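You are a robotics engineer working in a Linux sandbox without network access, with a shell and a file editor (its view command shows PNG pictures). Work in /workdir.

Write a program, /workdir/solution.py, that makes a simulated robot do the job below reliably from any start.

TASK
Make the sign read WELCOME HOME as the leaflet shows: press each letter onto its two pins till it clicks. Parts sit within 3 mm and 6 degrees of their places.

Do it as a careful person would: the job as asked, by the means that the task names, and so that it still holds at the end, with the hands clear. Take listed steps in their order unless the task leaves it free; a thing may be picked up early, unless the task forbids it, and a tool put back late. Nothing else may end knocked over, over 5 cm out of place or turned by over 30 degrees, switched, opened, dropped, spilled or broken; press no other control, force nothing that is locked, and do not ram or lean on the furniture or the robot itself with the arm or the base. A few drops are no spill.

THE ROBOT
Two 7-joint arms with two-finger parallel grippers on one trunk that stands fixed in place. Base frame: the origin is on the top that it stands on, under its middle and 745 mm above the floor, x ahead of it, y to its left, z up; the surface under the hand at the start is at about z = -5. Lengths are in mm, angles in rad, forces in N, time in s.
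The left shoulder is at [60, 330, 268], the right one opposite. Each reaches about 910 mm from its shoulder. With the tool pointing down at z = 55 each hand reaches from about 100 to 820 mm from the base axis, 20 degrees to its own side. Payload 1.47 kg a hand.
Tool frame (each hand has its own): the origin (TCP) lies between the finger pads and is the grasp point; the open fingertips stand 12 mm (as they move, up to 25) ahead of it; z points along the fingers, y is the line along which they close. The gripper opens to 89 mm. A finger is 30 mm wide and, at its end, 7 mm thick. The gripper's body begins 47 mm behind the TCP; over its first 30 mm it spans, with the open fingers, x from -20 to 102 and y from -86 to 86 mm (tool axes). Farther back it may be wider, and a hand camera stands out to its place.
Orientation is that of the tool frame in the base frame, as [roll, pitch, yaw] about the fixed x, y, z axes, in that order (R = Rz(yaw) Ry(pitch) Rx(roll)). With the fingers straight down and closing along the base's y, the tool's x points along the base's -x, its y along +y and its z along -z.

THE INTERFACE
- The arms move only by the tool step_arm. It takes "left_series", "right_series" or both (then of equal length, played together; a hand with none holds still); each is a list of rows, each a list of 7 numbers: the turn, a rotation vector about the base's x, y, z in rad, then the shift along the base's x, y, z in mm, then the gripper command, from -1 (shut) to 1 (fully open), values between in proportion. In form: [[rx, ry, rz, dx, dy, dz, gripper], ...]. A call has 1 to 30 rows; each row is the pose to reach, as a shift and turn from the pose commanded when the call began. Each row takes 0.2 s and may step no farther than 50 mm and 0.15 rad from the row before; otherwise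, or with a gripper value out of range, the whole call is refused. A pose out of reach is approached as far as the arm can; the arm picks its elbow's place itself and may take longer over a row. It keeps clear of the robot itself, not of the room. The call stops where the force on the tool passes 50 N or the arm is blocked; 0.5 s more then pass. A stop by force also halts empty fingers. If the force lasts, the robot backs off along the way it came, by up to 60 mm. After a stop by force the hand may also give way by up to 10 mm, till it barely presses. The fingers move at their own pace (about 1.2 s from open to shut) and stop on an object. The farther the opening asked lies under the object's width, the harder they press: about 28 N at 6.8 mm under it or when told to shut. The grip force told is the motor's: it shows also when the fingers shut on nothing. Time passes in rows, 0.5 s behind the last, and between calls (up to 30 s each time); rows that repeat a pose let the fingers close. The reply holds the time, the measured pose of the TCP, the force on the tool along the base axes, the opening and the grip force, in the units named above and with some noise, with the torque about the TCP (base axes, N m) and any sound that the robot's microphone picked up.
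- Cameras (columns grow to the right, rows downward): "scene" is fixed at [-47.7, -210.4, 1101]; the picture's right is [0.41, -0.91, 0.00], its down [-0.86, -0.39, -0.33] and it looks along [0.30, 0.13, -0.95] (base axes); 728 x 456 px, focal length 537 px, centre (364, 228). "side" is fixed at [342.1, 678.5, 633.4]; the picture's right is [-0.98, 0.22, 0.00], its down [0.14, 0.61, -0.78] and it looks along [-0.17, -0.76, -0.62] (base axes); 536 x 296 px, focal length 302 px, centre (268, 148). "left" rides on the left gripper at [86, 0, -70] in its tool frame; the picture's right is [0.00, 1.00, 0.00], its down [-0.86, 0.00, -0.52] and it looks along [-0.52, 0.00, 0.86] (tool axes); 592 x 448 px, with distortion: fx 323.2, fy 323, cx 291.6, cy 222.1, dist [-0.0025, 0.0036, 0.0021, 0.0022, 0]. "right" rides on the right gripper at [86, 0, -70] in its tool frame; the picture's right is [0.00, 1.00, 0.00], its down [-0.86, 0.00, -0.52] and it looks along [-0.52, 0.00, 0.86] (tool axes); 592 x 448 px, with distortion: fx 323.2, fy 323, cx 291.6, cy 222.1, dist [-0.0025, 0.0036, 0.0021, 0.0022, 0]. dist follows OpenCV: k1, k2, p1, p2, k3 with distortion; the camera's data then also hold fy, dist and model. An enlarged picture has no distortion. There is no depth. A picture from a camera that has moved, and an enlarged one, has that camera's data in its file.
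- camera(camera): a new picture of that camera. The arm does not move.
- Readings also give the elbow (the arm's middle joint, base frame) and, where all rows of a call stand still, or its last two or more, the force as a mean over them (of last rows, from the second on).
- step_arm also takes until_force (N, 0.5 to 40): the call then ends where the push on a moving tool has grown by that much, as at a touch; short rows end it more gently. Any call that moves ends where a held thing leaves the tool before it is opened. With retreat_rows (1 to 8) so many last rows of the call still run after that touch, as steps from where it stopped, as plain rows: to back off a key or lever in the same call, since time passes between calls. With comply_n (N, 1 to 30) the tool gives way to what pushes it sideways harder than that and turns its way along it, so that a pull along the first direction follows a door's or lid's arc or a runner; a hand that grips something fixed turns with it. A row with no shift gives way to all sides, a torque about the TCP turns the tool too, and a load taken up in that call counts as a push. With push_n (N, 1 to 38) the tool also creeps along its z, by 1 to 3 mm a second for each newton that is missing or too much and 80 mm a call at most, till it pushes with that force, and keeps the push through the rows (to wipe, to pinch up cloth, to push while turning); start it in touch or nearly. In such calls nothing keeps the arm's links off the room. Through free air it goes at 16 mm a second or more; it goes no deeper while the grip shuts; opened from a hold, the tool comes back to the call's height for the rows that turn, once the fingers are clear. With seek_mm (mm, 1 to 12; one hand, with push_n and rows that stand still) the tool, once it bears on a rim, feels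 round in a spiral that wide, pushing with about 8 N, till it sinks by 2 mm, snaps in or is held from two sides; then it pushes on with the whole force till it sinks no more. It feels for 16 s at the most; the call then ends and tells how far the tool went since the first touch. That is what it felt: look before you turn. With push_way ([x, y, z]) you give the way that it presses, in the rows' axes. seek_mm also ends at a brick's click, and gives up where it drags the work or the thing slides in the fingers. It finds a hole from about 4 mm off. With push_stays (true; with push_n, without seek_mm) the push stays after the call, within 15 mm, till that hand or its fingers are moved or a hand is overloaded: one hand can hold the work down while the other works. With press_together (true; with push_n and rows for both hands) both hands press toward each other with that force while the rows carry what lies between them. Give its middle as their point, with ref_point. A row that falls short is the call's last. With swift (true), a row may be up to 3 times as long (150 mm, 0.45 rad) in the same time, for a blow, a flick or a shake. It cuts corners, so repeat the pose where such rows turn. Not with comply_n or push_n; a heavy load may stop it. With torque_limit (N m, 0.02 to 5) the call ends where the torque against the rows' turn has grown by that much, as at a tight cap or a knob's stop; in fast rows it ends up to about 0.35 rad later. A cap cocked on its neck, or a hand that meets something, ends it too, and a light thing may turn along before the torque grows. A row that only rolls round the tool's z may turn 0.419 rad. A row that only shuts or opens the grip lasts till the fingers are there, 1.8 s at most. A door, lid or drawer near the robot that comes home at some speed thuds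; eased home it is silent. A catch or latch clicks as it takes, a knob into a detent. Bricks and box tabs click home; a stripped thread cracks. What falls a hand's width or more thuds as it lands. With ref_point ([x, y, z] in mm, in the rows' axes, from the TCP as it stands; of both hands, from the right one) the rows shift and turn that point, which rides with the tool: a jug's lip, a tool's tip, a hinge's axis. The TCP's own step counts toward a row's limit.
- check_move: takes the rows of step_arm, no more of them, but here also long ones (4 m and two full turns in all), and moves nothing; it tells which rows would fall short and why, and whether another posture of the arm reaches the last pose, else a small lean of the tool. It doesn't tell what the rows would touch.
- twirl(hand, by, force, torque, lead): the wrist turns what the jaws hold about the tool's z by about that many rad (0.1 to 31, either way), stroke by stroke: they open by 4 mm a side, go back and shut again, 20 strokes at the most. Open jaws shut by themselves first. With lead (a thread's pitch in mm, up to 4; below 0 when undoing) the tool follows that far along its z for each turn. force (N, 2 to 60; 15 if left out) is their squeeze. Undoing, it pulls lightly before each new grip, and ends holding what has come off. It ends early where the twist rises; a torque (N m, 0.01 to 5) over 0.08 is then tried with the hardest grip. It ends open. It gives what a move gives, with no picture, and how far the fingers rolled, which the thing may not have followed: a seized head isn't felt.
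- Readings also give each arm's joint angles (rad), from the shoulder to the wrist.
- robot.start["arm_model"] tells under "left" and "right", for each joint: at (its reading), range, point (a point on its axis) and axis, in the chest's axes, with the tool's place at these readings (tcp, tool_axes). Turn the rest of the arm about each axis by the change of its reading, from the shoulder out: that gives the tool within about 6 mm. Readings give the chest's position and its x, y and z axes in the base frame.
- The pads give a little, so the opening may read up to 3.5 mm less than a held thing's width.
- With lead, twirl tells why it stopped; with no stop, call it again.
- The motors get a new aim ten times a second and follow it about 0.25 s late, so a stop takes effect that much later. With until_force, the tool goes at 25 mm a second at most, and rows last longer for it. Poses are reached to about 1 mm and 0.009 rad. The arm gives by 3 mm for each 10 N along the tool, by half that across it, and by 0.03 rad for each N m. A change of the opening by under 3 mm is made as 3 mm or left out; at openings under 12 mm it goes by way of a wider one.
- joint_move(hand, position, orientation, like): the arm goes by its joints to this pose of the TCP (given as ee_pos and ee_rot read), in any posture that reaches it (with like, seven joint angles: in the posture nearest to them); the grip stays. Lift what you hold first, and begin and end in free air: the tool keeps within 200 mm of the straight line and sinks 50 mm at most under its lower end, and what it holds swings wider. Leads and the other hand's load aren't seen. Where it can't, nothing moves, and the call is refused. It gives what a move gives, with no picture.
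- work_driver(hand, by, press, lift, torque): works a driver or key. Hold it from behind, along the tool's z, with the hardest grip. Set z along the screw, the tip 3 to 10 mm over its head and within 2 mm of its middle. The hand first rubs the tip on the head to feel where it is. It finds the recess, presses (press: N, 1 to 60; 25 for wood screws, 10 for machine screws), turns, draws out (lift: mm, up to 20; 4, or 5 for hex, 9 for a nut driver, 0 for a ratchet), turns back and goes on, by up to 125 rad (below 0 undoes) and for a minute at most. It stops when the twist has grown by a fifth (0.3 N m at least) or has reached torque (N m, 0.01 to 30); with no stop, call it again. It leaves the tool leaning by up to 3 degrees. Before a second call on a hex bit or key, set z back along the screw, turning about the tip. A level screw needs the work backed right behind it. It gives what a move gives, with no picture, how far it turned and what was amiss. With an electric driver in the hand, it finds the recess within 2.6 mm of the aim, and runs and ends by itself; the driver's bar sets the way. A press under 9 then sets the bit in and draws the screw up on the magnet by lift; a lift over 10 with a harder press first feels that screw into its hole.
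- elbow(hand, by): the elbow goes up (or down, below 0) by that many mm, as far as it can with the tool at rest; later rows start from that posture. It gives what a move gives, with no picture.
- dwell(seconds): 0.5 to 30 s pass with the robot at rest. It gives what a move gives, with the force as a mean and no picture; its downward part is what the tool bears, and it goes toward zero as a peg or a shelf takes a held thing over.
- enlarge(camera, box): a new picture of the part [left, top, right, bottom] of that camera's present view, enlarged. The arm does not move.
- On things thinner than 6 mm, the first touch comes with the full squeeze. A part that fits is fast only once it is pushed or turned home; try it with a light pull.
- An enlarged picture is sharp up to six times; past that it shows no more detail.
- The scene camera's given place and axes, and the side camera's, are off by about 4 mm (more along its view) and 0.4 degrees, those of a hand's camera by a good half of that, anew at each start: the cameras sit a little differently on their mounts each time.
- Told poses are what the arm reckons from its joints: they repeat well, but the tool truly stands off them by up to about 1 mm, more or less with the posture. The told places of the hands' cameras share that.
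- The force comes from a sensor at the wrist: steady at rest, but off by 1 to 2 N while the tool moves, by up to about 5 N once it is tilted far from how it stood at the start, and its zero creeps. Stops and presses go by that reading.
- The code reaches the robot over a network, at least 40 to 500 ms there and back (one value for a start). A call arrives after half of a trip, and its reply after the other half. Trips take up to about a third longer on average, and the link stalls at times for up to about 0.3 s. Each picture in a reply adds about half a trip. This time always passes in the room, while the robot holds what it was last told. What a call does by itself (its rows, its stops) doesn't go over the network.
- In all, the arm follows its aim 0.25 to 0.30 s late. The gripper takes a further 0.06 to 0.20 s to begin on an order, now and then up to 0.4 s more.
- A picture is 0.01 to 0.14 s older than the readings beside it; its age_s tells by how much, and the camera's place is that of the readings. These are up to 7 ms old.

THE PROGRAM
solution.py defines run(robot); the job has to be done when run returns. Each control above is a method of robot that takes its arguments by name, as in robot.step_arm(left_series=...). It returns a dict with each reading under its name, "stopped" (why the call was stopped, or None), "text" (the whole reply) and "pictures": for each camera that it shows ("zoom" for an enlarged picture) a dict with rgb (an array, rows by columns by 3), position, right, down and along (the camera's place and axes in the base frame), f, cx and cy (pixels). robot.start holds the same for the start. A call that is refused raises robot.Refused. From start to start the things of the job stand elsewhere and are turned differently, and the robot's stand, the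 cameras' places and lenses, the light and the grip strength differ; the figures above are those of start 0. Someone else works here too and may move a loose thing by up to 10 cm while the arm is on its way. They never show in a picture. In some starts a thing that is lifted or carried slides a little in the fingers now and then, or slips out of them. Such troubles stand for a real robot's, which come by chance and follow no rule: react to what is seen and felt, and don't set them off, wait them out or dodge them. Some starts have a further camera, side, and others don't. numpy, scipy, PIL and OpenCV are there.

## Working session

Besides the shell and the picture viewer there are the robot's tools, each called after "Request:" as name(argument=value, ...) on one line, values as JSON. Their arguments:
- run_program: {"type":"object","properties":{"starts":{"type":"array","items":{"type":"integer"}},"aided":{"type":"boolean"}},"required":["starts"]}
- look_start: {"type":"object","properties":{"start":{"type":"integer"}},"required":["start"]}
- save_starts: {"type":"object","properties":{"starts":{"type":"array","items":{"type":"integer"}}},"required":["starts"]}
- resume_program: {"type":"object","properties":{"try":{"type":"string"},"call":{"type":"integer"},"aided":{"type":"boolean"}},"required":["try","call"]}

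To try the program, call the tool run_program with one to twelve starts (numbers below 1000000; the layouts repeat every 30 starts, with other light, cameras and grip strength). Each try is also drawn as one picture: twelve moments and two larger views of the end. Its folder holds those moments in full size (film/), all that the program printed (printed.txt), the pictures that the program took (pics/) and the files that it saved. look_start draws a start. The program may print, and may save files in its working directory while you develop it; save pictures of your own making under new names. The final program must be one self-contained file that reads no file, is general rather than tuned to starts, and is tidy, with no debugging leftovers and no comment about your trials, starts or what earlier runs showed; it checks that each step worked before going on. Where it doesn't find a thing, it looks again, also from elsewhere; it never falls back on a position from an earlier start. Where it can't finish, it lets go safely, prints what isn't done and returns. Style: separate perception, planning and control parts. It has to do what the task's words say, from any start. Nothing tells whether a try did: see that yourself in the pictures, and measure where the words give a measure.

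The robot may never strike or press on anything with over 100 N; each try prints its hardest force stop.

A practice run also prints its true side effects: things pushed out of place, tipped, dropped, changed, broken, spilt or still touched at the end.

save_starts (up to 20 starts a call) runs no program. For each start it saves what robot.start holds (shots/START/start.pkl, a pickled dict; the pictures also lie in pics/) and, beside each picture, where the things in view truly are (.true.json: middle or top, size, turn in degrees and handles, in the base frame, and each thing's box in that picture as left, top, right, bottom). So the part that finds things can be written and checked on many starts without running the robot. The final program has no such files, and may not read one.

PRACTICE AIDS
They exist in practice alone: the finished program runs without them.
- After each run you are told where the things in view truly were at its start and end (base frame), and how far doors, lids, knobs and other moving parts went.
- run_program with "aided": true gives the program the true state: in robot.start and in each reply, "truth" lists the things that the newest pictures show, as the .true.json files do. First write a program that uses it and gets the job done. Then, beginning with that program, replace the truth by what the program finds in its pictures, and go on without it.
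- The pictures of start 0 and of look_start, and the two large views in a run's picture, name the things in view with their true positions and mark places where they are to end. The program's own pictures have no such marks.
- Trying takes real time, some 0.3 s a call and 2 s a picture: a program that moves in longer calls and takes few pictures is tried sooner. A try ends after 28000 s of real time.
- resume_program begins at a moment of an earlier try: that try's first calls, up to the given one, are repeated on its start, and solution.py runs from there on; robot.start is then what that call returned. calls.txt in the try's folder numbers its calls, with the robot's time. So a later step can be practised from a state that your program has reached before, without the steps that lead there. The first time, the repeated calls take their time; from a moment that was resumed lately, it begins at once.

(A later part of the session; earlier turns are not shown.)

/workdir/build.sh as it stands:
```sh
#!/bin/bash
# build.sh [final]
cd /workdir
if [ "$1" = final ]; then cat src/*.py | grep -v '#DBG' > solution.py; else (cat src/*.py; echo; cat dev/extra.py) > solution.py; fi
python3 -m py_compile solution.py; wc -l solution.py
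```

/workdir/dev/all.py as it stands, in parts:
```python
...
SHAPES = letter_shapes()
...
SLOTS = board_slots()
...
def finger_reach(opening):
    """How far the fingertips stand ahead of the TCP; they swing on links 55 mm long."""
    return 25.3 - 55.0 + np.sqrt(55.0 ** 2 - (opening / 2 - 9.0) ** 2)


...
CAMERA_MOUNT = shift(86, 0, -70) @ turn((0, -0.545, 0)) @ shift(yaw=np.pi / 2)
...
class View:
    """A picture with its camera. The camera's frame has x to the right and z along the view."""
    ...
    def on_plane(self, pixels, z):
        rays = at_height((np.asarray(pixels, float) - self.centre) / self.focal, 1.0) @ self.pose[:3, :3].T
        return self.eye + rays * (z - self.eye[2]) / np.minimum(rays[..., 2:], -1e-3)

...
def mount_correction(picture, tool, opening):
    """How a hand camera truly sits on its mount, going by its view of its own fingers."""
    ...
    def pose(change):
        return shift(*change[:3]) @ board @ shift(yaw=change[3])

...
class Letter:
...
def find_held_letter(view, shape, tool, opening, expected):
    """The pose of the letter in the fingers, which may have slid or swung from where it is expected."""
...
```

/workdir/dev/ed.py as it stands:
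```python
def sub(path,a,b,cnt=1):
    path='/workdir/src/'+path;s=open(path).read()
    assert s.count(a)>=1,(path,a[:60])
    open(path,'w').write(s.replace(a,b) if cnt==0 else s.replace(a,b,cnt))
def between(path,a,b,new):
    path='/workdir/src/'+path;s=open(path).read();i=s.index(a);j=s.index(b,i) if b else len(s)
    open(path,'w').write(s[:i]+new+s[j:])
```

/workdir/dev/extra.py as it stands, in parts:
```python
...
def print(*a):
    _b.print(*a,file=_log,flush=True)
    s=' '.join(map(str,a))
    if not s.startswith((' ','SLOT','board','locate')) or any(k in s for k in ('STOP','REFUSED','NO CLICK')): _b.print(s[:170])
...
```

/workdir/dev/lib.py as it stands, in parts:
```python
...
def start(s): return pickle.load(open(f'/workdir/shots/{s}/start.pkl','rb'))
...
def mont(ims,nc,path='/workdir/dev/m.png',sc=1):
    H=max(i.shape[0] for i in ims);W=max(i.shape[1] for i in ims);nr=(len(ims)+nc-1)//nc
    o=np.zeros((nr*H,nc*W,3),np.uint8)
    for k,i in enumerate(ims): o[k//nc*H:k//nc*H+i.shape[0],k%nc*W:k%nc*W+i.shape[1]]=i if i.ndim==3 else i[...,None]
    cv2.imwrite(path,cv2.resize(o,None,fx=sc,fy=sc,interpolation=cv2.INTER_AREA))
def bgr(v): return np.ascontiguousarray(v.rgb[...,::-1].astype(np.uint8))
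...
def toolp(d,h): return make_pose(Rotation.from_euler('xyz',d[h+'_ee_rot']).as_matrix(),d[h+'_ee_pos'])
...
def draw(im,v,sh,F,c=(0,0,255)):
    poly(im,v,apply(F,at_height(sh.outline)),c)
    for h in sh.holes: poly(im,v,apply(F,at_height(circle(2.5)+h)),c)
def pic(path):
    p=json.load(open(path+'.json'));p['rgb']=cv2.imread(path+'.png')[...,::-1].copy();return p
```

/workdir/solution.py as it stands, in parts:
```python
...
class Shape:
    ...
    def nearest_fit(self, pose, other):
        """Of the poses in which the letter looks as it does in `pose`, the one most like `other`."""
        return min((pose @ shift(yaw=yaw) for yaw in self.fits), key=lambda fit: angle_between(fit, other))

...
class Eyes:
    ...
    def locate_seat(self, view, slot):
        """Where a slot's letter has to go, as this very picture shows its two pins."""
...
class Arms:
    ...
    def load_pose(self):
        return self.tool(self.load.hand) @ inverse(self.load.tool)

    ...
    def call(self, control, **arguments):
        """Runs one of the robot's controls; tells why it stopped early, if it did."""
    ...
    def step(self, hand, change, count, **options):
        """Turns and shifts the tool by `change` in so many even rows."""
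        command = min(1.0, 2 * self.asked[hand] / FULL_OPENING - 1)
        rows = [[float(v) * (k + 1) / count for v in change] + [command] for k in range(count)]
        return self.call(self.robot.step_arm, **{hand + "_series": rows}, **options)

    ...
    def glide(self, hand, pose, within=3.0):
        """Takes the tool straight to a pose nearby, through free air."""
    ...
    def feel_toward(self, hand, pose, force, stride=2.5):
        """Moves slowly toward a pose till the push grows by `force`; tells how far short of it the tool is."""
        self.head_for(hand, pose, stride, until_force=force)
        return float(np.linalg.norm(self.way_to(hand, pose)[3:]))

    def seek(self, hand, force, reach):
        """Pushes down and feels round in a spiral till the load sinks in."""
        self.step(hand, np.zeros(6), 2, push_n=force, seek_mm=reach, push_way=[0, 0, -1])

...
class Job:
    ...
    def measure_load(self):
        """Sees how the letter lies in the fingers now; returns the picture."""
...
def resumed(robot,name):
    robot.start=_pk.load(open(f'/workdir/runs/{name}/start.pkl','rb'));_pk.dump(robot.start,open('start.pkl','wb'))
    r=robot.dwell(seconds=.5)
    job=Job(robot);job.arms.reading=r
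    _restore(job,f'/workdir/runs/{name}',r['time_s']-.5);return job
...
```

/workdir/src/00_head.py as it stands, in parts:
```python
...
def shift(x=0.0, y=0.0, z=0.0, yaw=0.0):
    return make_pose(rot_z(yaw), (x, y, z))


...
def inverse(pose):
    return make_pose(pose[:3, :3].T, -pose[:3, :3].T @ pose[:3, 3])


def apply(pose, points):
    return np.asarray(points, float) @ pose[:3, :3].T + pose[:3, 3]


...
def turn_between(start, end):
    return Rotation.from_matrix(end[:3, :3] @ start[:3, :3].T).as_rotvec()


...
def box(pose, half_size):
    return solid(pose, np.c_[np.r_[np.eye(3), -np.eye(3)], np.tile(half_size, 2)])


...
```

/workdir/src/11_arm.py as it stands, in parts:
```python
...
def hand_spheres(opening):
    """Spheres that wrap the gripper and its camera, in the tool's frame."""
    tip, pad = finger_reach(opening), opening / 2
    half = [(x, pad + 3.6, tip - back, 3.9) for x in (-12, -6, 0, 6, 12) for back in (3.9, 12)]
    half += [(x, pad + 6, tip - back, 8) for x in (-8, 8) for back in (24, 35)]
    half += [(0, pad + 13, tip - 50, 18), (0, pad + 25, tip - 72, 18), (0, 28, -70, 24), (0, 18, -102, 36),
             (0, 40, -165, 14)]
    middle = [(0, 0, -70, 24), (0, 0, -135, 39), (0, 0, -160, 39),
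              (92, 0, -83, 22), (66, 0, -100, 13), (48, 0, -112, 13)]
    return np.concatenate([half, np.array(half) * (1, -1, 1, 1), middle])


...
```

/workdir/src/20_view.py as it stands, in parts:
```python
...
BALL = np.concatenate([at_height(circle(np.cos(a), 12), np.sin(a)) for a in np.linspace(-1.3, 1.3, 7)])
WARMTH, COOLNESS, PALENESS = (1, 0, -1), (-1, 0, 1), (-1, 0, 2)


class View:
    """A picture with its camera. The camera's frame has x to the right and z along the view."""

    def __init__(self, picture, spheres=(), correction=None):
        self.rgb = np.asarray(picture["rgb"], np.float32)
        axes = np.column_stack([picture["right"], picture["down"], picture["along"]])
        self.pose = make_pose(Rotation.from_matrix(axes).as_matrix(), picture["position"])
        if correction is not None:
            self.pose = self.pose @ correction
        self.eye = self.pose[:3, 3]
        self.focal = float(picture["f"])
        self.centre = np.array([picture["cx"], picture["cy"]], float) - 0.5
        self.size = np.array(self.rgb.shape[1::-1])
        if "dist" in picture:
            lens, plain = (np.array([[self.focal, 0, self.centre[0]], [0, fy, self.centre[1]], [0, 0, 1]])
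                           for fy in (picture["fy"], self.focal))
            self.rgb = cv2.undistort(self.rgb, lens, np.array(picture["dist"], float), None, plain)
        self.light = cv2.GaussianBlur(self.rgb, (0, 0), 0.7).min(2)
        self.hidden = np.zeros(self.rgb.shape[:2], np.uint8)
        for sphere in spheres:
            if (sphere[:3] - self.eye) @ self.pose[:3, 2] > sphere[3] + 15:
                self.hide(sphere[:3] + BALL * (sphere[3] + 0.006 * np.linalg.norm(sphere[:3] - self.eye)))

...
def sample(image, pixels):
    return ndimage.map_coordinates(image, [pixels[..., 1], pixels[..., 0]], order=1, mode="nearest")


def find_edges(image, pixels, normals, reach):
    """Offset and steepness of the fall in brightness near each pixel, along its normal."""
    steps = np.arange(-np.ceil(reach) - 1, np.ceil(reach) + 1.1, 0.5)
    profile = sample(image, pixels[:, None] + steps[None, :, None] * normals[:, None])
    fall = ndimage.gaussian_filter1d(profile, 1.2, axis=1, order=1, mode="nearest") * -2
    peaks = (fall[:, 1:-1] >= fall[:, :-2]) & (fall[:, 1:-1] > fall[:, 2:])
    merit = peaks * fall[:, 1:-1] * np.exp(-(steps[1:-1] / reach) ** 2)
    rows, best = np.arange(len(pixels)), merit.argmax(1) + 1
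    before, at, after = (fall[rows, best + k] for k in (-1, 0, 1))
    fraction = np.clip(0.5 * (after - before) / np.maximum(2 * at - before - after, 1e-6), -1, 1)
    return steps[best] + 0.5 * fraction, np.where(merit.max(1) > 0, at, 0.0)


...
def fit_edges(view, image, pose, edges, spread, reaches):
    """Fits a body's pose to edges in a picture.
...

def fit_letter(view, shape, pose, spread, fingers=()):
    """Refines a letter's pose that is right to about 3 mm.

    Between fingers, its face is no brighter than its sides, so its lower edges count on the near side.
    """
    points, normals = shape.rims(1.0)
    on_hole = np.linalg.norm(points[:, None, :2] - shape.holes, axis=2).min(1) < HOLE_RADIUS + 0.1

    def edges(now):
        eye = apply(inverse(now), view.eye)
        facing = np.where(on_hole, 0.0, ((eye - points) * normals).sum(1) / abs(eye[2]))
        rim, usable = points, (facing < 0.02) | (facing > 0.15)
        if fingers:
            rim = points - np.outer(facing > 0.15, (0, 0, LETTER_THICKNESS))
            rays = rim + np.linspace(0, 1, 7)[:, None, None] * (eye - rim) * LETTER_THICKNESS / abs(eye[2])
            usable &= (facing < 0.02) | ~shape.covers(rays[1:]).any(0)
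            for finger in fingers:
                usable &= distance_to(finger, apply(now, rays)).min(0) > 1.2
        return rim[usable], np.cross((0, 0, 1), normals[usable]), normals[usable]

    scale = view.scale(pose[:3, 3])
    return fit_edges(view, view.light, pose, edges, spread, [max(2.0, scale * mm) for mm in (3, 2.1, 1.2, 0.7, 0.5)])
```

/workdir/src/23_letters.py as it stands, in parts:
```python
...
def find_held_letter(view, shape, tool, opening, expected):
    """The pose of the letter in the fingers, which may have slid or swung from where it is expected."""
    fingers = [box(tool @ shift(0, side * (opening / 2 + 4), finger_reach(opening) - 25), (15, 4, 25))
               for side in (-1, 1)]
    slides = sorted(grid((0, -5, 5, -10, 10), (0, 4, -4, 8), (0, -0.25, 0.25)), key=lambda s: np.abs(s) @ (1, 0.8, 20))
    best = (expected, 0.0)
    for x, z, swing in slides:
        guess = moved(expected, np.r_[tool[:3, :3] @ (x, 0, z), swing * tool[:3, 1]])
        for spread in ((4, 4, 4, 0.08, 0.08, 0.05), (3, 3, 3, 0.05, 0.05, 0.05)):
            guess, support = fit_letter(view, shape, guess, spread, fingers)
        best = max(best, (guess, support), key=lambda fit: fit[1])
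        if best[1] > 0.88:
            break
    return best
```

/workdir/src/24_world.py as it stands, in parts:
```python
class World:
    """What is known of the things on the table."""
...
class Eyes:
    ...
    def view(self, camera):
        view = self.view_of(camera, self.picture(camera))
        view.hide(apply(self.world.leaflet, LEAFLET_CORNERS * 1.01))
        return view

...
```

```bash
cd /workdir; grep -v '   jm' runs/013_start5/log.txt | grep -v -e '  above' -e '  seen' -e '  grip' -e ' mount' | cut -c1-130
```

```text
locate 22 22
board [ 370.67 -126.03   11.57] -88.53520519732926 leaflet [ 607.03 -163.3    -4.43] WOEMEELMOHC
SLOT W 14.2
 pick [ 335.37 -481.74   12.23] -30 right 0 lean 0.0 play 14.0 cost 1.1 0.0
  held 0.79 [-1.09  0.29 -2.14] [-0.53  0.89  0.46] w 38.9
  seat 2 2 miss [0.24 0.24] moved [ 1.05  1.79 -0.55] -0.01
  down [-0.28  0.08 -5.75]
  down [0.8  1.07 1.26]
  pressed [0.4  0.86 1.35] [ 0.78 -0.57  0.31] [-0.3, -0.2, 3.6] True
  held 0.99 [ 0.36 -0.15  0.61] [ 0.57 -0.16 -0.26] w 38.9
  heard snap
  tip press 0.5 right [-1.51  0.67  2.37] [-0.7, -2.0, 4.0] True
SLOT E 72.3
 pick [447.36 157.06  13.24] 67 left 0 lean 0.0 play 14.0 cost 0.4 0.0
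  held 1.0 [-0.27  0.16 -0.62] [-0.03 -0.51  0.2 ] w 50.2
  seat 10 10 miss [0.19 0.15] moved [-0.35 -1.88 -1.1 ] -0.33
  down [ 0.28 -0.47 -7.62]
  down [ 2.81 -5.83 -0.8 ]
  pressed [ 2.4  -5.44 -0.61] [-0.78 -0.76  0.86] [0.2, -0.3, 1.0] True
  held 1.0 [0.11 0.08 0.26] [-0.11  0.09 -0.26] w 50.2
E: it came down beside its pins 114.1
  held 1.0 [ 0.03  0.11 -0.05] [-0.14  0.21 -0.13] w 50.2
  seat 10 10 miss [0.27 0.09] moved [-4.65  1.6  -0.21] 0.74
  down [ 0.36 -0.05 -8.46]
  down [ 0.75 -0.58 -0.86]
  pressed [ 0.64 -0.28 -0.86] [-0.32 -0.1  -0.38] [-0.2, 0.3, 1.2] True
  held 1.0 [ 0.4  -0.09  0.23] [ 0.31 -0.14  0.16] w 50.2
  heard snap
  tip press 0.5 left [-0.14  0.45  1.06] [-0.8, 0.6, 1.9] True
SLOT L 147.6
 pick [ 465.36 -418.01   11.26] -61 right 1 lean 0.0 play 14.0 cost 3.3 0.3
  held 0.73 [-0.24  0.21 -1.26] [ 0.07 -0.49  0.1 ] w 34.0
  seat 5 5 miss [0.13 0.06] moved [-0.28 -0.2   0.2 ] 0.24
  down [ 0.47 -0.3  -7.87]
  down [ 1.2  -1.53 -1.48]
  pressed [ 0.99 -1.45 -0.38] [ 4.04 -0.55  0.34] [-0.1, 0.0, 0.7] True
  held 0.94 [0.1  0.1  0.22] [ 1.2   0.27 -0.01] w 34.0
  heard pop
  heard snap
  tip press 0.5 right [-0.1   0.21  1.56] [-0.6, 0.5, 1.5] True
SLOT C 203.8
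 pick [348.41 383.87  11.11] 130 left 0 lean 0.0 play 14.0 cost 1.6 0.5
  held 0.87 [0.53 0.39 0.01] [-0.06 -0.44  0.03] w 50.2
  seat 8 8 miss [0.25 0.08] moved [ 0.34 -0.99 -0.17] -0.24
  down [-0.25 -0.07 -1.06]
  heard snap
  pressed [ 0.14 -0.36  0.44] [0.07 0.15 0.07] [-0.8, 0.3, -1.0] True
  tip press 0.5 left [-0.27 -0.06  0.88] [-0.8, 0.8, 1.1] True
SLOT O 252.4
 pick [203.98  93.74  11.12] -44 right 0 lean 0.0 play 14.0 cost 0.7 0.0
  held 0.98 [ 0.47 -0.11 -5.33] [ 0.09 -0.45  0.08] w 50.2
  seat 5 5 miss [0.08 0.07] moved [-0.48 -0.77 -0.07] 0.08
  down [-0.03  0.06 -7.6 ]
  heard snap
  down [ 0.41 -0.31  1.01]
  pressed [ 0.41 -0.31  1.01] [-0.33 -0.2   0.55] [0.0, 0.0, 1.2] True
  tip press 0.5 right [0.1  0.44 1.31] [-0.3, -0.4, 1.6] True
SLOT M 297.8
 pick [213.45 -17.21  11.49] -56 left 0 lean 0.0 play 14.0 cost 1.3 0.3
  held 0.65 [-0.27 -0.86 -0.33] [-0.15 -0.27 -0.19] w 50.2
  seat 4 4 miss [0.1  0.07] moved [ 0.53 -0.26  0.38] -0.06
  down [-0.02 -0.24 -8.34]
  down [ 0.92 -0.84 -2.25]
  pressed [ 0.92 -0.94 -2.25] [ 4.7  -0.06  0.61] [-0.1, 0.6, 1.0] True
  held 0.98 [ 0.11  0.17 -0.1 ] [-0.07 -0.09  0.08] w 50.2
  heard snap
  tip press 0.5 left [0.9  1.11 1.19] [-1.2, 0.1, 1.0] True
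SLOT E 356.5
 pick [ 258.99 -625.69   12.16] 170 right 0 lean 0.0 play 14.0 cost 1.3 0.5
  STOP 373.9 stopped in row 4 (right hand): the held thing left the tool; the commanded pose is now the measured one
E: it slipped out of the fingers 373.9
  fallen [(array([ 256.06, -625.92,   11.3 ]), 0.0, np.float64(1.0))]
 pick [ 256.03 -625.96   11.22] 170 right 0 lean 0.0 play 14.0 cost 1.6 0.9
  held 0.76 [ 1.13  0.14 -0.81] [-0.47 -0.82  0.26] w 50.2
  seat 5 5 miss [0.16 0.14] moved [-0.39  0.36 -0.31] 0.33
  down [ 0.24 -0.28 -8.79]
  heard snap
  down [0.86 0.21 0.2 ]
  pressed [0.86 0.11 0.2 ] [-0.14  0.02 -0.03] [-0.1, -0.3, 0.5] True
  tip press 0.5 right [ 0.01 -0.31  1.38] [-0.7, -0.4, 1.7] True
SLOT H 424.9
 pick [266.75 180.39   9.18] 33 right 0 lean 0.0 play 14.0 cost 0.5 0.0
  held 1.0 [ 0.16  0.23 -0.58] [0.42 0.08 0.03] w 50.2
  seat 5 5 miss [0.06 0.05] moved [-0.11  2.35  0.08] -0.1
  down [ 0.26  0.25 -0.31]
  pressed [ 0.45  0.36 -0.21] [0.07 0.08 0.1 ] [-0.5, -0.4, 1.1] True
  held 1.0 [ 0.05 -0.06  0.14] [-0.02 -0.12 -0.08] w 50.2
  heard snap
  tip press 0.5 right [ 0.31 -0.03  1.26] [0.3, -0.7, 0.9] True
SLOT O 465.9
 pick [ 213.77 -399.89    9.27] 71 right 0 lean 0.0 play 14.0 cost 5.2 4.4
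  held 0.88 [  0.63  -0.01 -10.01] [ 0.09 -0.8   0.04] w 50.2
  seat 2 2 miss [0.03 0.03] moved [-0.07 -0.56 -0.06] -0.01
  down [ 0.34  0.43 -0.53]
  heard snap
  pressed [ 0.13 -0.17  2.16] [ 0.27  0.3  -0.04] [0.5, 0.7, -1.7] True
  tip press 0.5 right [ 0.06 -0.    1.29] [-1.3, -1.2, 2.8] True
SLOT M 537.5
 pick [ 133.19 -465.6    11.1 ] -82 right 0 lean 0.0 play 14.0 cost 5.7 4.6
M: the fingers did not get hold of it 562.5
 pick [ 132.97 -463.81    9.17] -82 right 2 lean 0.0 play 14.0 cost 6.5 4.6
  held 0.88 [-1.06 -0.1  -2.12] [ 0.06  0.69 -0.28] w 50.2
  seat 2 2 miss [0.07 0.07] moved [-0.4   0.27 -0.14] 0.03
  down [0.25 0.11 0.48]
  pressed [-0.06  0.09  0.88] [0.11 0.04 0.26] [-1.2, -0.7, 2.9] True
  held 0.99 [0.97 0.24 1.96] [-0.02  2.62  0.02] w 50.2
  heard snap
  tip press 0.5 right [-0.4   0.02  1.25] [-0.5, -0.5, 1.3] True
SLOT E 619.2
 pick [414.44 298.93  11.42] -178 left 0 lean 0.0 play 14.0 cost 1.5 0.2
  held 1.0 [ 0.74  0.12 -4.43] [ 0.12  1.5  -0.09] w 50.2
  seat 2 2 miss [0.18 0.18] moved [ 0.88 -1.83  0.35] -0.14
  down [ 0.18 -0.01 -7.65]
  down [ 1.85 -2.54 -0.89]
  pressed [ 1.64 -2.25 -0.79] [-0.94 -0.64 -0.34] [-0.3, 0.3, 1.6] True
  held 1.0 [-0.09  0.08  0.29] [ 0.09  0.28 -0.04] w 50.2
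  heard snap
  tip press 0.5 left [0.16 0.71 1.4 ] [0.3, -0.1, 0.7] True
RESULT 11 11 689.3
real 952 cpu 34
```

```bash
cd /workdir && grep -v '   jm' runs/013_start22/log.txt | grep -v -e '  above' -e '  seen' -e '  grip' -e ' mount' -e '  seat' | cut -c1-110 | sed 's/lean 0.0 play 14.0//'
```

```text
locate 22 22
board [305.78 -66.37   8.74] -89.31010221948141 leaflet [ 598.49 -124.42   -7.26] EELMMCHOOEW
SLOT W 12.2
 pick [ 323.88 -519.79   11.46] 141 right 0  cost 1.9 0.6
  held 0.97 [-0.43  0.13 -6.92] [-0.53 -0.55 -0.4 ] w 38.8
  down [0.09 0.11 0.08]
  heard snap
  pressed [ 0.08 -0.41  1.87] [0.13 0.44 0.11] [-0.3, 0.5, -1.2] True
  tip press 0.5 right [-0.58  0.26  1.74] [-0.6, -0.9, 2.1] True
SLOT E 56.6
 pick [113.52 -87.     9.27] 156 left 0  cost 0.5 0.0
  held 1.0 [-0.3   0.57 -0.74] [-0.03 -0.64 -0.23] w 50.0
  down [ 0.21 -0.38 -7.42]
  heard snap
  down [ 0.22 -0.39  0.58]
  pressed [ 0.22 -0.39  0.68] [ 0.16 -0.17  0.37] [0.3, 0.8, 1.1] True
  tip press 0.5 left [0.48 0.11 1.94] [0.2, 0.6, 0.5] True
SLOT L 110.4
 pick [ 438.11 -256.      9.98] -17 left 0  cost 0.6 0.1
  held 0.99 [-0.14  0.11 -0.93] [-0.85  0.12 -0.91] w 50.0
  down [-0.26 -0.09 -8.85]
  heard snap
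  down [ 0.37 -0.32  0.85]
  pressed [ 0.37 -0.42  0.85] [-0.16  0.35 -1.52] [0.7, -0.2, 0.8] True
  tip press 0.5 left [-0.09  0.36  1.88] [-0.3, 1.1, 1.9] True
SLOT C 159.2
 pick [409.88 226.5    8.85] -26 right 0  cost 0.8 0.1
  held 0.79 [-0.07 -0.27 -0.66] [ 0.44  0.13 -0.13] w 50.0
  down [ 0.45  0.17 -7.4 ]
  down [ 1.69  2.04 -0.48]
  pressed [ 1.    1.52 -0.49] [ 0.55 -0.92 -0.3 ] [-0.3, -0.1, 1.8] True
  held 1.0 [-0.27  0.05 -0.39] [ 0.07  0.18 -0.11] w 50.0
  heard snap
  tip press 0.5 right [-0.11  0.25  1.49] [0.0, -0.6, 1.4] True
SLOT O 220.3
 pick [275.18 210.54  11.16] 71 right 0  cost 0.9 0.0
  held 1.0 [-0.37 -0.15 -0.22] [ 0.58  0.74 -0.22] w 50.0
  down [-0.17  0.3  -6.7 ]
  down [ 0.4  -2.55 -0.02]
  pressed [ 0.39 -2.55  0.08] [ 0.18 -0.83 -1.23] [-0.3, 0.2, 1.9] True
  held 1.0 [-0.09  0.1   0.23] [ 0.12 -0.06  0.16] w 50.0
  heard snap
  tip press 0.5 right [-0.78  0.12  1.83] [-0.2, 0.0, 1.3] True
SLOT M 268.5
 pick [523.59 161.55  10.09] -8 left 0  cost 1.3 0.0
M: it does not show from over it 282.3
 pick [523.59 161.55  10.09] -8 left 0  cost 1.3 0.0
  held 0.56 [-0.3   0.41 -0.59] [ 0.15 -0.17 -0.2 ] w 50.0
M: it does not show in the fingers 301.1
  held 0.58 [-0.3   0.36 -0.44] [ 0.14 -0.14 -0.18] w 50.0
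M: it does not show in the fingers 303.9
  held 0.58 [-0.32  0.39 -0.47] [ 0.16 -0.24 -0.23] w 50.0
M: it does not show in the fingers 306.8
 lay [ 129.7  -110.04    7.27] 0.1
  held 0.58 [-0.17  0.6  -1.04] [ 0.16 -0.07 -0.25] w 50.0
 pick [ 129.7  -110.04    7.27] 135 left 0  cost 1.0 0.1
  held 0.57 [-0.48  0.12  0.02] [ 0.31 -0.65 -0.38] w 50.0
M: it does not show in the fingers 341.4
  held 0.58 [-0.48  0.11  0.02] [ 0.3  -0.62 -0.37] w 50.0
M: it does not show in the fingers 345.4
  held 0.57 [-0.49  0.15 -0.02] [ 0.28 -0.61 -0.37] w 50.0
M: it does not show in the fingers 349.2
 lay [ 129.7  -110.04    7.27] 0.1
  held 0.62 [-0.24  0.77 -0.92] [ 0.28 -0.43 -0.36] w 50.0
 pick [ 129.7  -110.04    7.27] 135 left 0  cost 1.0 0.1
  held 0.6 [-0.32 -0.1  -0.82] [ 0.04  0.03 -0.14] w 50.0
M: it does not show in the fingers 384.4
 lay [ 129.7  -110.04    7.27] 0.0
  held 0.54 [-0.6  -1.69  1.51] [-1.65  0.5   0.17] w 50.0
SLOT E 405.8
 pick [ 352.16 -429.43    8.35] 15 right 0  cost 1.0 0.3
  held 0.87 [ 0.66 -0.06 -0.07] [-0.11  0.04 -0.07] w 50.0
  down [ 0.38 -0.64 -8.78]
  heard snap
  down [ 0.96  0.38 -0.08]
  pressed [ 1.05  0.48 -0.08] [-0.19 -0.1  -0.15] [0.3, 0.2, 0.7] True
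  tip press 0.5 right [-1.06 -0.31  0.8 ] [-0.4, 0.2, 2.1] True
SLOT H 449.7
 pick [529.97 328.89   7.19] -7 left 0  cost 0.8 0.0
  held 1.0 [ 0.12 -0.27 -5.24] [ 0.06  0.04 -0.25] w 50.0
  down [ 0.49 -0.35 -1.16]
  pressed [ 0.69 -0.45 -1.06] [-0.19 -0.04 -0.03] [0.0, 0.4, 1.2] True
  held 1.0 [-0.31 -0.45 -0.4 ] [ 0.19  0.22 -0.08] w 50.0
  heard snap
  tip press 0.5 left [0.45 0.06 1.25] [-0.2, 1.3, 1.7] True
SLOT O 491.9
 pick [ 239.84 -422.2     6.3 ] -82 right 0  cost 5.3 4.5
  held 0.93 [-0.99  0.31 -4.54] [-0.05 -0.39 -0.19] w 50.0
  down [ 0.02  0.45 -0.45]
  pressed [ 0.42  0.36 -0.44] [-0.04  0.02 -0.07] [0.1, 0.3, 0.1] True
  held 1.0 [ 0.05 -0.27  0.01] [-0.07 -0.2  -0.08] w 50.0
  heard snap
  tip press 0.5 right [-0.24  0.47  1.36] [-0.9, -1.0, 2.6] True
SLOT M 576.1
 pick [ 129.7  -110.04    7.27] 90 left 0  cost 0.4 0.0
  held 0.67 [-0.45  0.38 -0.55] [ 0.56 -0.01 -0.33] w 50.0
  down [ 0.13 -0.18 -7.39]
  down [ 4.37  3.16 -4.35]
  pressed [ 6.37  2.48 -3.33] [1.79 0.53 2.62] [0.3, 0.8, 1.2] True
  held 0.99 [ 0.25 -1.37  0.64] [ 0.66 -0.13 -1.9 ] w 51.1
M: it came down beside its pins 636.9
  held 0.72 [-0.23  0.78 -0.73] [-0.79  0.16  1.42] w 50.4
locate 6 6
M: its pins were not where they had been 653.0
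  held 0.66 [0.07 0.08 0.1 ] [ 0.01 -0.11  0.15] w 50.4
  down [-0.02 -0.17 -4.26]
  down [ 3.94 -1.2  -0.53]
  pressed [ 4.03 -1.19 -0.03] [ 4.76 -0.66 -1.04] [1.3, 0.8, 0.6] True
  held 0.99 [-0.29 -0.24  0.63] [-0.14 -1.28  0.57] w 50.0
M: it came down beside its pins 691.0
 lay [101.66 -78.2    7.74] 0.1
  held 0.74 [ 0.12  0.51 -1.55] [-3.02  1.23  0.08] w 50.0
 pick [101.66 -78.2    7.74] 0 left 0  cost 0.4 0.0
  held 0.67 [-0.58  0.1  -1.09] [0.4  0.01 0.12] w 50.0
  down [ 0.02  0.37 -4.18]
  down [ 0.35 -0.91 -0.28]
  pressed [ 0.54 -0.9   0.72] [ 2.45  1.14 -0.12] [0.1, 1.8, 1.0] True
  held 1.0 [ 0.04 -0.43  1.19] [ 0.29 -1.25 -0.33] w 50.0
  heard pop
  heard snap
  tip press 0.5 left [-0.04 -0.55  2.01] [-0.4, 0.8, 2.3] True
SLOT E 770.1
 pick [254.13 389.7   12.34] -77 left 0  cost 5.5 4.5
  held 0.77 [ 0.51 -0.18 -0.61] [-0.16 -0.19 -0.19] w 50.0
  down [ 0.21 -0.67 -0.69]
  heard snap
  pressed [ 0.69 -0.34  0.51] [-0.07 -0.11 -0.02] [2.1, -2.5, -0.3] True
  tip press 0.5 left [ 0.74 -0.42  2.13] [1.8, 1.4, 1.6] True
RESULT 10 10 854.3
real 1403 cpu 56
```

```bash
cd /workdir/dev && cat >> lib.py <<'EOF'
def states(run):
    o=[]
    with open(f'/workdir/runs/{run}/states.pkl','rb') as f:
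        try:
            while True: o.append(pickle.load(f))
        except EOFError: pass
    return o
def shots(run):
    """(time, call number, path) of every picture that the program took"""
    calls=[l.split() for l in open(f'/workdir/runs/{run}/calls.txt')]
    calls=[(float(c[1]),int(c[0])) for c in calls if c[3] in('camera','enlarge')]
    files=sorted((f[:-4] for f in glob.glob(f'/workdir/runs/{run}/pics/*.png') if '/000_' not in f),key=lambda f:int(os.path.basename(f).split('_')[0]))
    return [(t,n,f) for (t,n),f in zip(calls[-len(files):],files)]
_corr={}
def corr(run,h):
    if (run,h) not in _corr:
        d=pickle.load(open(f'/workdir/runs/{run}/start.pkl','rb'));_corr[run,h]=mount_correction(d['pictures'][h],toolp(d,h),88.9)[0]
    return _corr[run,h]
def cam_tool(p): return View(p).pose@inverse(CAMERA_MOUNT)
def held_cases(run):
    S=states(run)
    for t,n,f in shots(run):
        if f.endswith('zoom'):
            k=max(i for i,s in enumerate(S) if s['t']<t);l0,l1=S[k-1]['load'],S[k]['load']
            if l0: yield t,n,f,l0,l1,S[k]
def world_of(st):
    w=World(st['w']['table'],st['w']['leaflet'],st['w']['board']);w.loose=[Letter(SHAPES[n],*r) for n,*r in st['loose']];w.filled=[SLOTS[i] for i in st['filled']]
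    u=np.unpackbits(st['unseen'])[:len(w.cells)]>0
    w.unseen=u if len(u)==len(w.cells) else np.zeros(len(w.cells),bool)
    return w
EOF
cat > t14.py <<'EOF'
from lib import *
ims=[]
for run,ts in (('013_start22',(301,384,600,660,725)),('013_start5',(40,175,322,400))):
    cs=list(held_cases(run))
    for t0 in ts:
        t,n,f,l,_,st=min(cs,key=lambda c:abs(c[0]-t0))
        p=pic(f);v=View(p,correction=corr(run,l[1]));T=cam_tool(p);sh=SHAPES[l[0]]
        P,s=find_held_letter(v,sh,T,sh.grips[l[2]].width+.6,T@inverse(l[3]));print(t,n,l[0],s)
        im=bgr(v);im2=cv2.cvtColor(np.clip(v.light*1.5,0,255).astype(np.uint8),cv2.COLOR_GRAY2BGR);draw(im2,v,sh,P)
        ims.append(np.hstack([im[220:440,190:400],im2[220:440,190:400]]))
mont(ims,3,sc=1.45)
EOF
python3 t14.py
```

```text
301.3 146 M 0.5777777777777777
384.6 188 M 0.6119402985074627
602.8 306 M 0.6840148698884758
664.8 327 M 0.6691176470588235
725.0 351 M 0.6492537313432836
35.5 17 W 0.7874396135265701
174.4 79 L 0.7355371900826446
324.7 155 M 0.6580882352941176
398.9 191 E 0.759656652360515
```

View /workdir/dev/m.png

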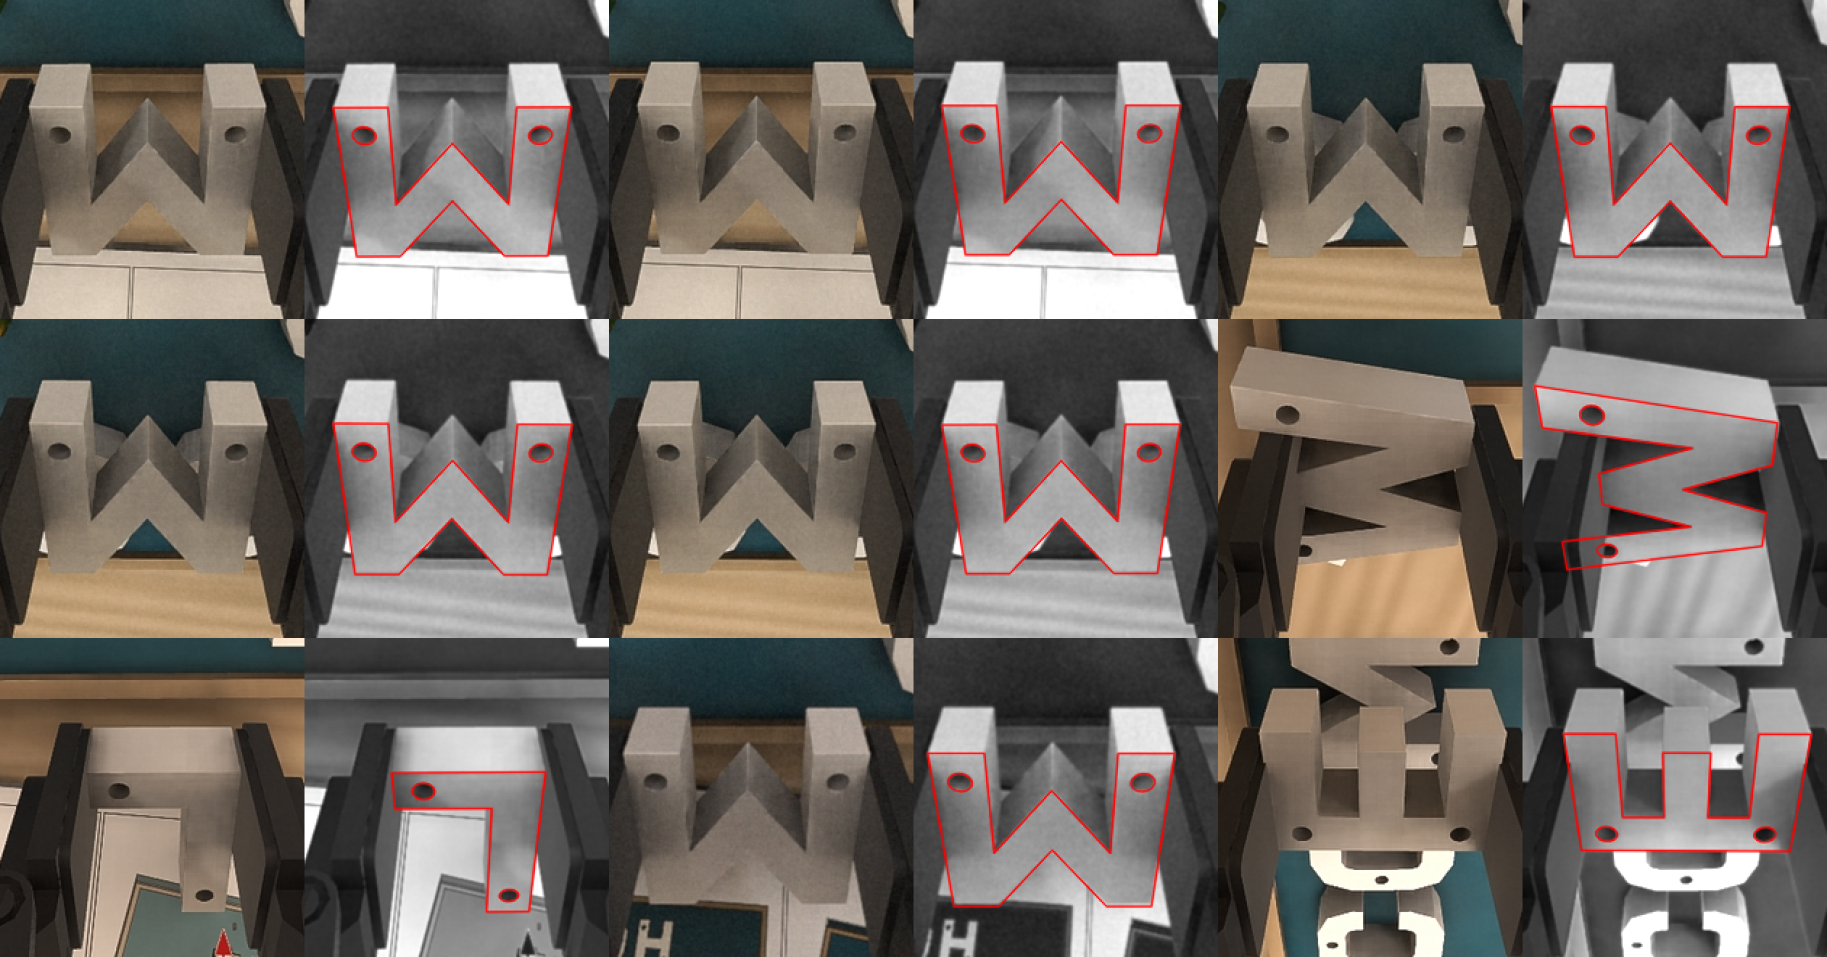

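```bash
cd /workdir/dev && cat > t15.py <<'EOF'
from lib import *
ims=[]
for run,ts in (('013_start22',(691,745)),('013_start5',(190,340))):
    cs=list(held_cases(run))
    for t0 in ts:
        t,n,f,l,_,st=min(cs,key=lambda c:abs(c[0]-t0));print(t,n,f)
        ims.append(cv2.imread(f+'.png')[170:])
mont(ims,2,sc=1.5)
EOF
python3 t15.py
```

```text
691.3 333 /workdir/runs/013_start22/pics/381_zoom
754.3 360 /workdir/runs/013_start22/pics/409_zoom
187.3 86 /workdir/runs/013_start5/pics/111_zoom
340.2 161 /workdir/runs/013_start5/pics/197_zoom
```

View /workdir/dev/m.png

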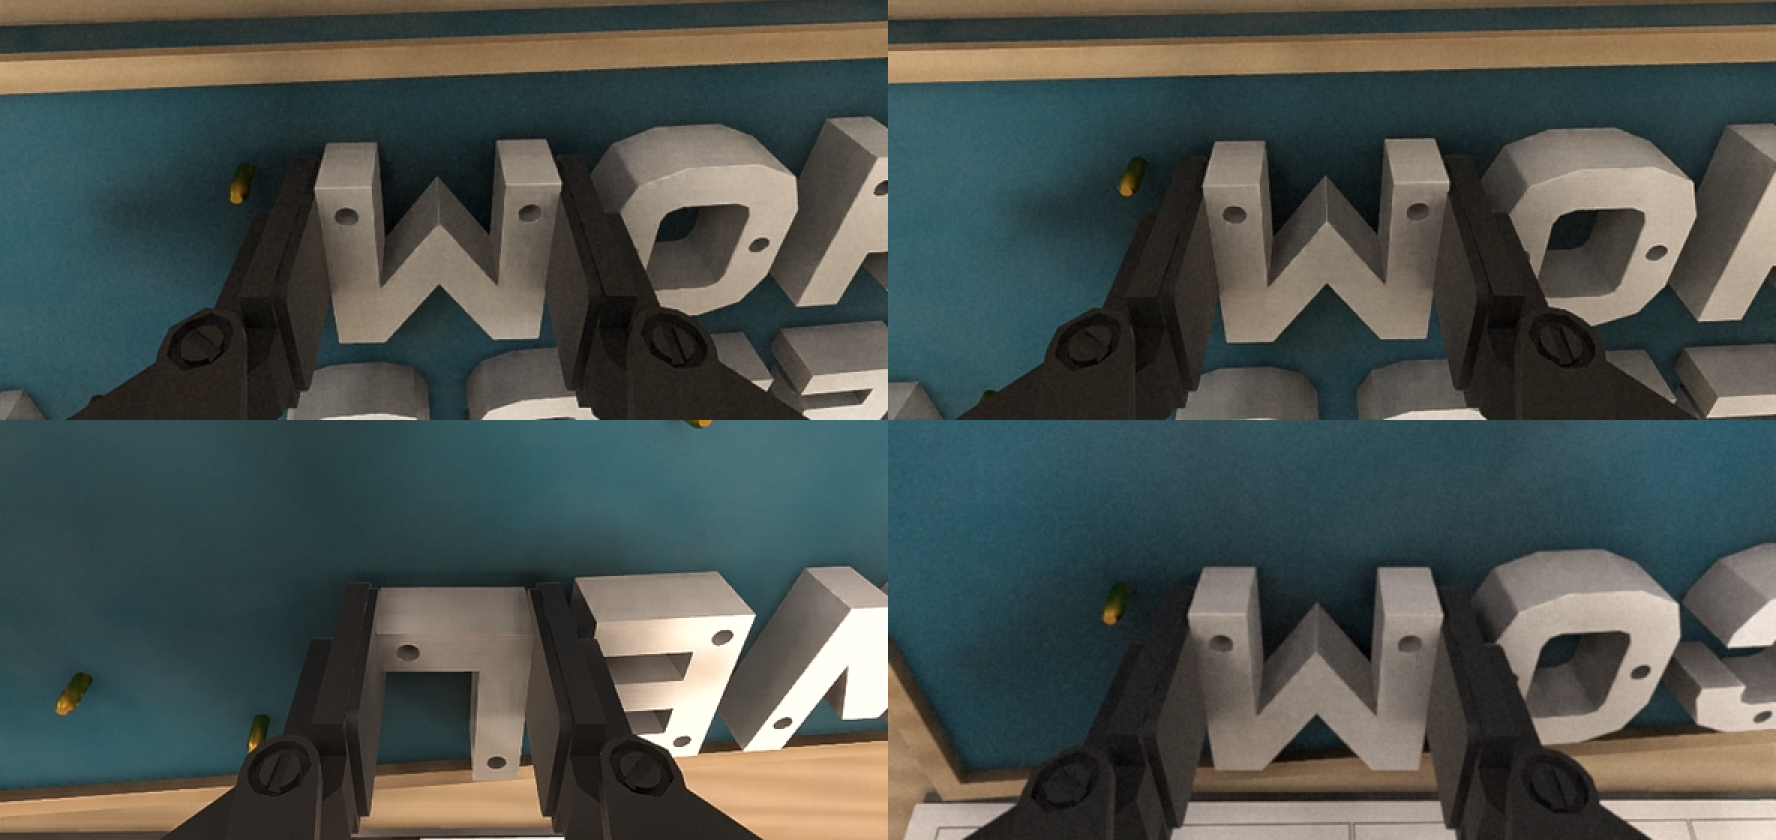

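```bash
cd /workdir/dev && cat > t16.py <<'EOF'
from lib import *
for run,f,h,w,pts in (('013_start5','111_zoom','right',34,[(313,640),(265,745),(590,640)]),('013_start22','409_zoom','left',50,[(1145-888,215+420),(1105-888,300+420),(1505-888,213+420),(1524-888,297+420)])):
    p=pic(f'../runs/{run}/pics/{f}');v=View(p,correction=corr(run,h));T=inverse(cam_tool(p))
    for u,vv in pts:
        px=np.array([u/1.5,(vv-420)/1.5+170]);e=apply(T,v.eye);d=apply(T,v.on_plane(px,0))-e
        print([(x,round(abs((q:=e+d*(x-e[0])/d[0])[1])-w/2,1),round(finger_reach(w)-q[2],1)) for x in (4,6,8,10,15)].__repr__().replace('np.float64',''))
EOF
python3 t16.py; python3 - <<'EOF'
import cv2,glob
print(sorted(glob.glob('/workdir/runs/003_start0/pics/*zoom.png')))
EOF
```

```text
[(4, (13.7), (5.9)), (6, (13.0), (7.9)), (8, (12.3), (10.0)), (10, (11.6), (12.1)), (15, (9.9), (17.4))]
[(4, (16.8), (32.7)), (6, (16.0), (34.1)), (8, (15.3), (35.6)), (10, (14.5), (37.0)), (15, (12.6), (40.6))]
[(4, (14.5), (5.9)), (6, (13.7), (8.0)), (8, (12.9), (10.0)), (10, (12.1), (12.1)), (15, (10.0), (17.4))]
[(4, (15.3), (6.0)), (6, (14.3), (8.2)), (8, (13.3), (10.3)), (10, (12.3), (12.5)), (15, (9.8), (17.8))]
[(4, (16.0), (28.7)), (6, (15.0), (30.3)), (8, (14.0), (31.9)), (10, (12.9), (33.4)), (15, (10.4), (37.4))]
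[(4, (15.3), (5.8)), (6, (14.3), (7.9)), (8, (13.4), (10.1)), (10, (12.4), (12.2)), (15, (9.9), (17.6))]
[(4, (12.2), (28.4)), (6, (11.3), (29.9)), (8, (10.4), (31.5)), (10, (9.5), (33.1)), (15, (7.2), (37.1))]
['/workdir/runs/003_start0/pics/006_zoom.png', '/workdir/runs/003_start0/pics/007_zoom.png', '/workdir/runs/003_start0/pics/008_zoom.png', '/workdir/runs/003_start0/pics/012_zoom.png', '/workdir/runs/003_start0/pics/013_zoom.png', '/workdir/runs/003_start0/pics/017_zoom.png', '/workdir/runs/003_start0/pics/020_zoom.png']
```

```bash
cd /workdir/dev && python3 - <<'EOF'
from ed import *
sub('11_arm.py','''    half += [(x, pad + 6, tip - back, 8)''','''    half += [(x, pad + 10.5, tip - back, 3.9) for x in (-4.5, 4.5) for back in (12.6, 18)]
    half += [(x, pad + 6, tip - back, 8)''')
sub('20_view.py','''    """Offset and steepness of the fall in brightness near each pixel, along its normal."""''','''    """Offset and steepness of the edge near each pixel, along its normal.

    In a grey picture an edge is a fall in brightness, in a coloured one any change.
    """''')
sub('20_view.py','''    profile = sample(image, pixels[:, None] + steps[None, :, None] * normals[:, None])
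    fall = ndimage.gaussian_filter1d(profile, 1.2, axis=1, order=1, mode="nearest") * -2
''','''    lines = pixels[:, None] + steps[None, :, None] * normals[:, None]
    profiles = np.array([sample(channel, lines) for channel in np.atleast_3d(image).transpose(2, 0, 1)])
    falls = ndimage.gaussian_filter1d(profiles, 1.2, order=1, mode="nearest") * -2
    fall = falls[0] if len(falls) == 1 else np.linalg.norm(falls, axis=0)
''')
sub('20_view.py','''        self.hidden = np.zeros''','''        self.colour = np.sqrt(cv2.GaussianBlur(self.rgb, (0, 0), 0.7)) @ OPPONENTS
        self.hidden = np.zeros''')
sub('20_view.py','''

class View:''','''OPPONENTS = np.float32([(5, 5, 5), (15, 0, -15)]).T


class View:''')
sub('20_view.py','(-1, 0, 2)\nOPP','(-1, 0, 2)\nOPP')
sub('20_view.py','''    return fit_edges(view, view.light, pose, edges, spread, [max(2.0, scale * mm) for mm in (3, 2.1, 1.2, 0.7, 0.5)])''','''    reaches = [max(2.0, scale * mm) for mm in (3, 2.1, 1.2, 0.7, 0.5)[2 * any_edge:]]
    return fit_edges(view, view.colour if any_edge else view.light, pose, edges, spread, reaches)''')
sub('20_view.py','spread, fingers=()):','spread, fingers=(), any_edge=False):')
sub('20_view.py','''on the near side.
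''','''on the near side.
    With any_edge it may stand against brighter things, but the pose has to be right to about 1 mm.
''')
sub('23_letters.py','''        for spread in ((4, 4, 4, 0.08, 0.08, 0.05), (3, 3, 3, 0.05, 0.05, 0.05)):
            guess, support = fit_letter(view, shape, guess, spread, fingers)''','''        for any_edge in (False, False, True):
            guess, support = fit_letter(view, shape, guess, (4, 4, 4, 0.07, 0.07, 0.05), fingers, any_edge)''')
EOF
cat > t17.py <<'EOF'
from lib import *
for run in sys.argv[1:]:
    out=[];D=[]
    for t,n,f,l,l1,st in held_cases(run):
        p=pic(f);v=View(p,correction=corr(run,l[1]));T=cam_tool(p);sh=SHAPES[l[0]];w=sh.grips[l[2]].width+.6
        P,s=find_held_letter(v,sh,T,w,T@inverse(l[3]))
        fingers=[box(T @ shift(0, side * (w / 2 + 4), finger_reach(w) - 25), (15, 4, 25)) for side in (-1, 1)]
        bad=0
        for d in ((0,0,5),(0,0,-5),(5,0,0),(-5,0,0),(0,0,-10),(-4,0,4)):
            G=shift(*T[:3,:3]@d)@P
            for a in (False,False,True): G,s2=fit_letter(v,sh,G,(4,4,4,.07,.07,.05),fingers,a)
            if np.linalg.norm((G-P)[:3,3])>1: bad=max(bad,s2)
        out.append(f'{l[0]}{s:.2f}/{bad:.2f}')
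        if l1: D.append(np.r_[(inverse(T)@P-inverse(l1[3]))[:3,3],np.degrees(turn_between(inverse(l1[3]),inverse(T)@P))])
    print(' '.join(out));print(np.mean(D,0),np.std(D,0))
EOF
python3 t17.py 013_start5 013_start22; grep -n enlarge ../runs/013_start5/calls.txt | head -4
```

```text
W0.98/0.39 W0.98/0.43 E1.00/0.44 E1.00/0.57 E0.99/0.40 E1.00/0.70 L0.98/0.58 L1.00/0.62 C0.95/0.39 O0.99/0.53 M0.88/0.48 M0.98/0.44 E0.95/0.44 H1.00/0.36 H1.00/0.56 O1.00/0.44 M0.98/0.19 M1.00/0.41 E1.00/0.50 E1.00/0.68
[ 0.69  0.11  0.41  0.04 -0.06  0.06] [0.33 0.65 0.19 0.16 0.22 0.12]
W0.99/0.40 E1.00/0.44 L0.99/0.40 C0.88/0.41 C1.00/0.48 O1.00/0.53 O1.00/0.50 M0.96/0.50 M0.95/0.53 M0.94/0.52 M0.99/0.50 M0.95/0.54 M0.94/0.53 M0.94/0.52 M0.97/0.46 M0.97/0.53 M0.97/0.55 E0.93/0.40 H1.00/0.39 H1.00/0.63 O0.93/0.50 O1.00/0.58 M0.90/0.53 M1.00/0.58 M0.89/0.58 M0.91/0.59 M0.99/0.45 M0.94/0.53 M0.88/0.58 M1.00/0.54 E0.89/0.54
[ 0.78 -0.06  0.55  0.06 -0.    0.05] [0.3  0.4  0.32 0.21 0.17 0.14]
17:17 35.5 s enlarge
23:23 55.0 s enlarge
43:43 98.3 s enlarge
49:49 114.2 s enlarge
```

```bash
cd /workdir && cat > dev/e6.py <<'EOF'
def run(robot):
    job=resumed(robot,RUN);arms=job.arms;hand=arms.load.hand;slot=SLOTS[len(job.world.filled)]
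    seat=job.eyes.locate_seat(job.measure_load(),slot)
    tool=slot.shape.nearest_fit(seat,arms.load_pose())@arms.load.tool
    arms.glide(hand,shift(z=23)@tool)
    rng=np.random.default_rng(1)
    def rows(pts,**o): return arms.call(robot.step_arm,**{hand+'_series':[[0,0,float(y),float(a),float(b),float(z),-1] for a,b,z,y in pts]},**o)
    def star(A,yaw,n=6,rep=2,z=0):
        return [(A*np.cos(2.62*k),A*np.sin(2.62*k),z*(k+1)/n,yaw*np.sin(1.6*k)) for k in range(n) for _ in range(rep)]+[(0,0,z,0)]
    S={'seek1':lambda:arms.seek(hand,5,1.5),'star1.5':lambda:rows(star(1.5,.01),push_n=4),'star2.2':lambda:rows(star(2.2,.01),push_n=3)}
    off=lambda:(inverse(tool)@arms.tool(hand))[:3,3]
    for k in range(N):
      a=rng.uniform(0,6.3);d=np.r_[np.array([np.cos(a),np.sin(a)])*rng.uniform(.6,1.1),0,rng.uniform(-.007,.007)]
      for name,f in S.items():
        arms.glide(hand,shift(z=13.5)@tool@shift(*d),.8)
        arms.feel_toward(hand,shift(z=-10.5)@arms.tool(hand),4,2);o0=off();t0=_t.time();n=0
        while off()[2]<-5 and n<2: f();n+=1
        o1=off();print(name,d[:2],o0,n,o1,np.degrees(turn_between(tool,arms.tool(hand))).round(1),arms.reading[hand+'_wrist_force'],round(_t.time()-t0))
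        if o1[2]>-5: tool=tool@shift(*o1[:2])
        arms.step(hand,[0,0,0,0,0,13.5+o1[2]],3)
EOF
./build.sh; (echo "RUN='013_start5';N=8"; cat dev/e6.py) >> solution.py
```

```text
1933 solution.py
```

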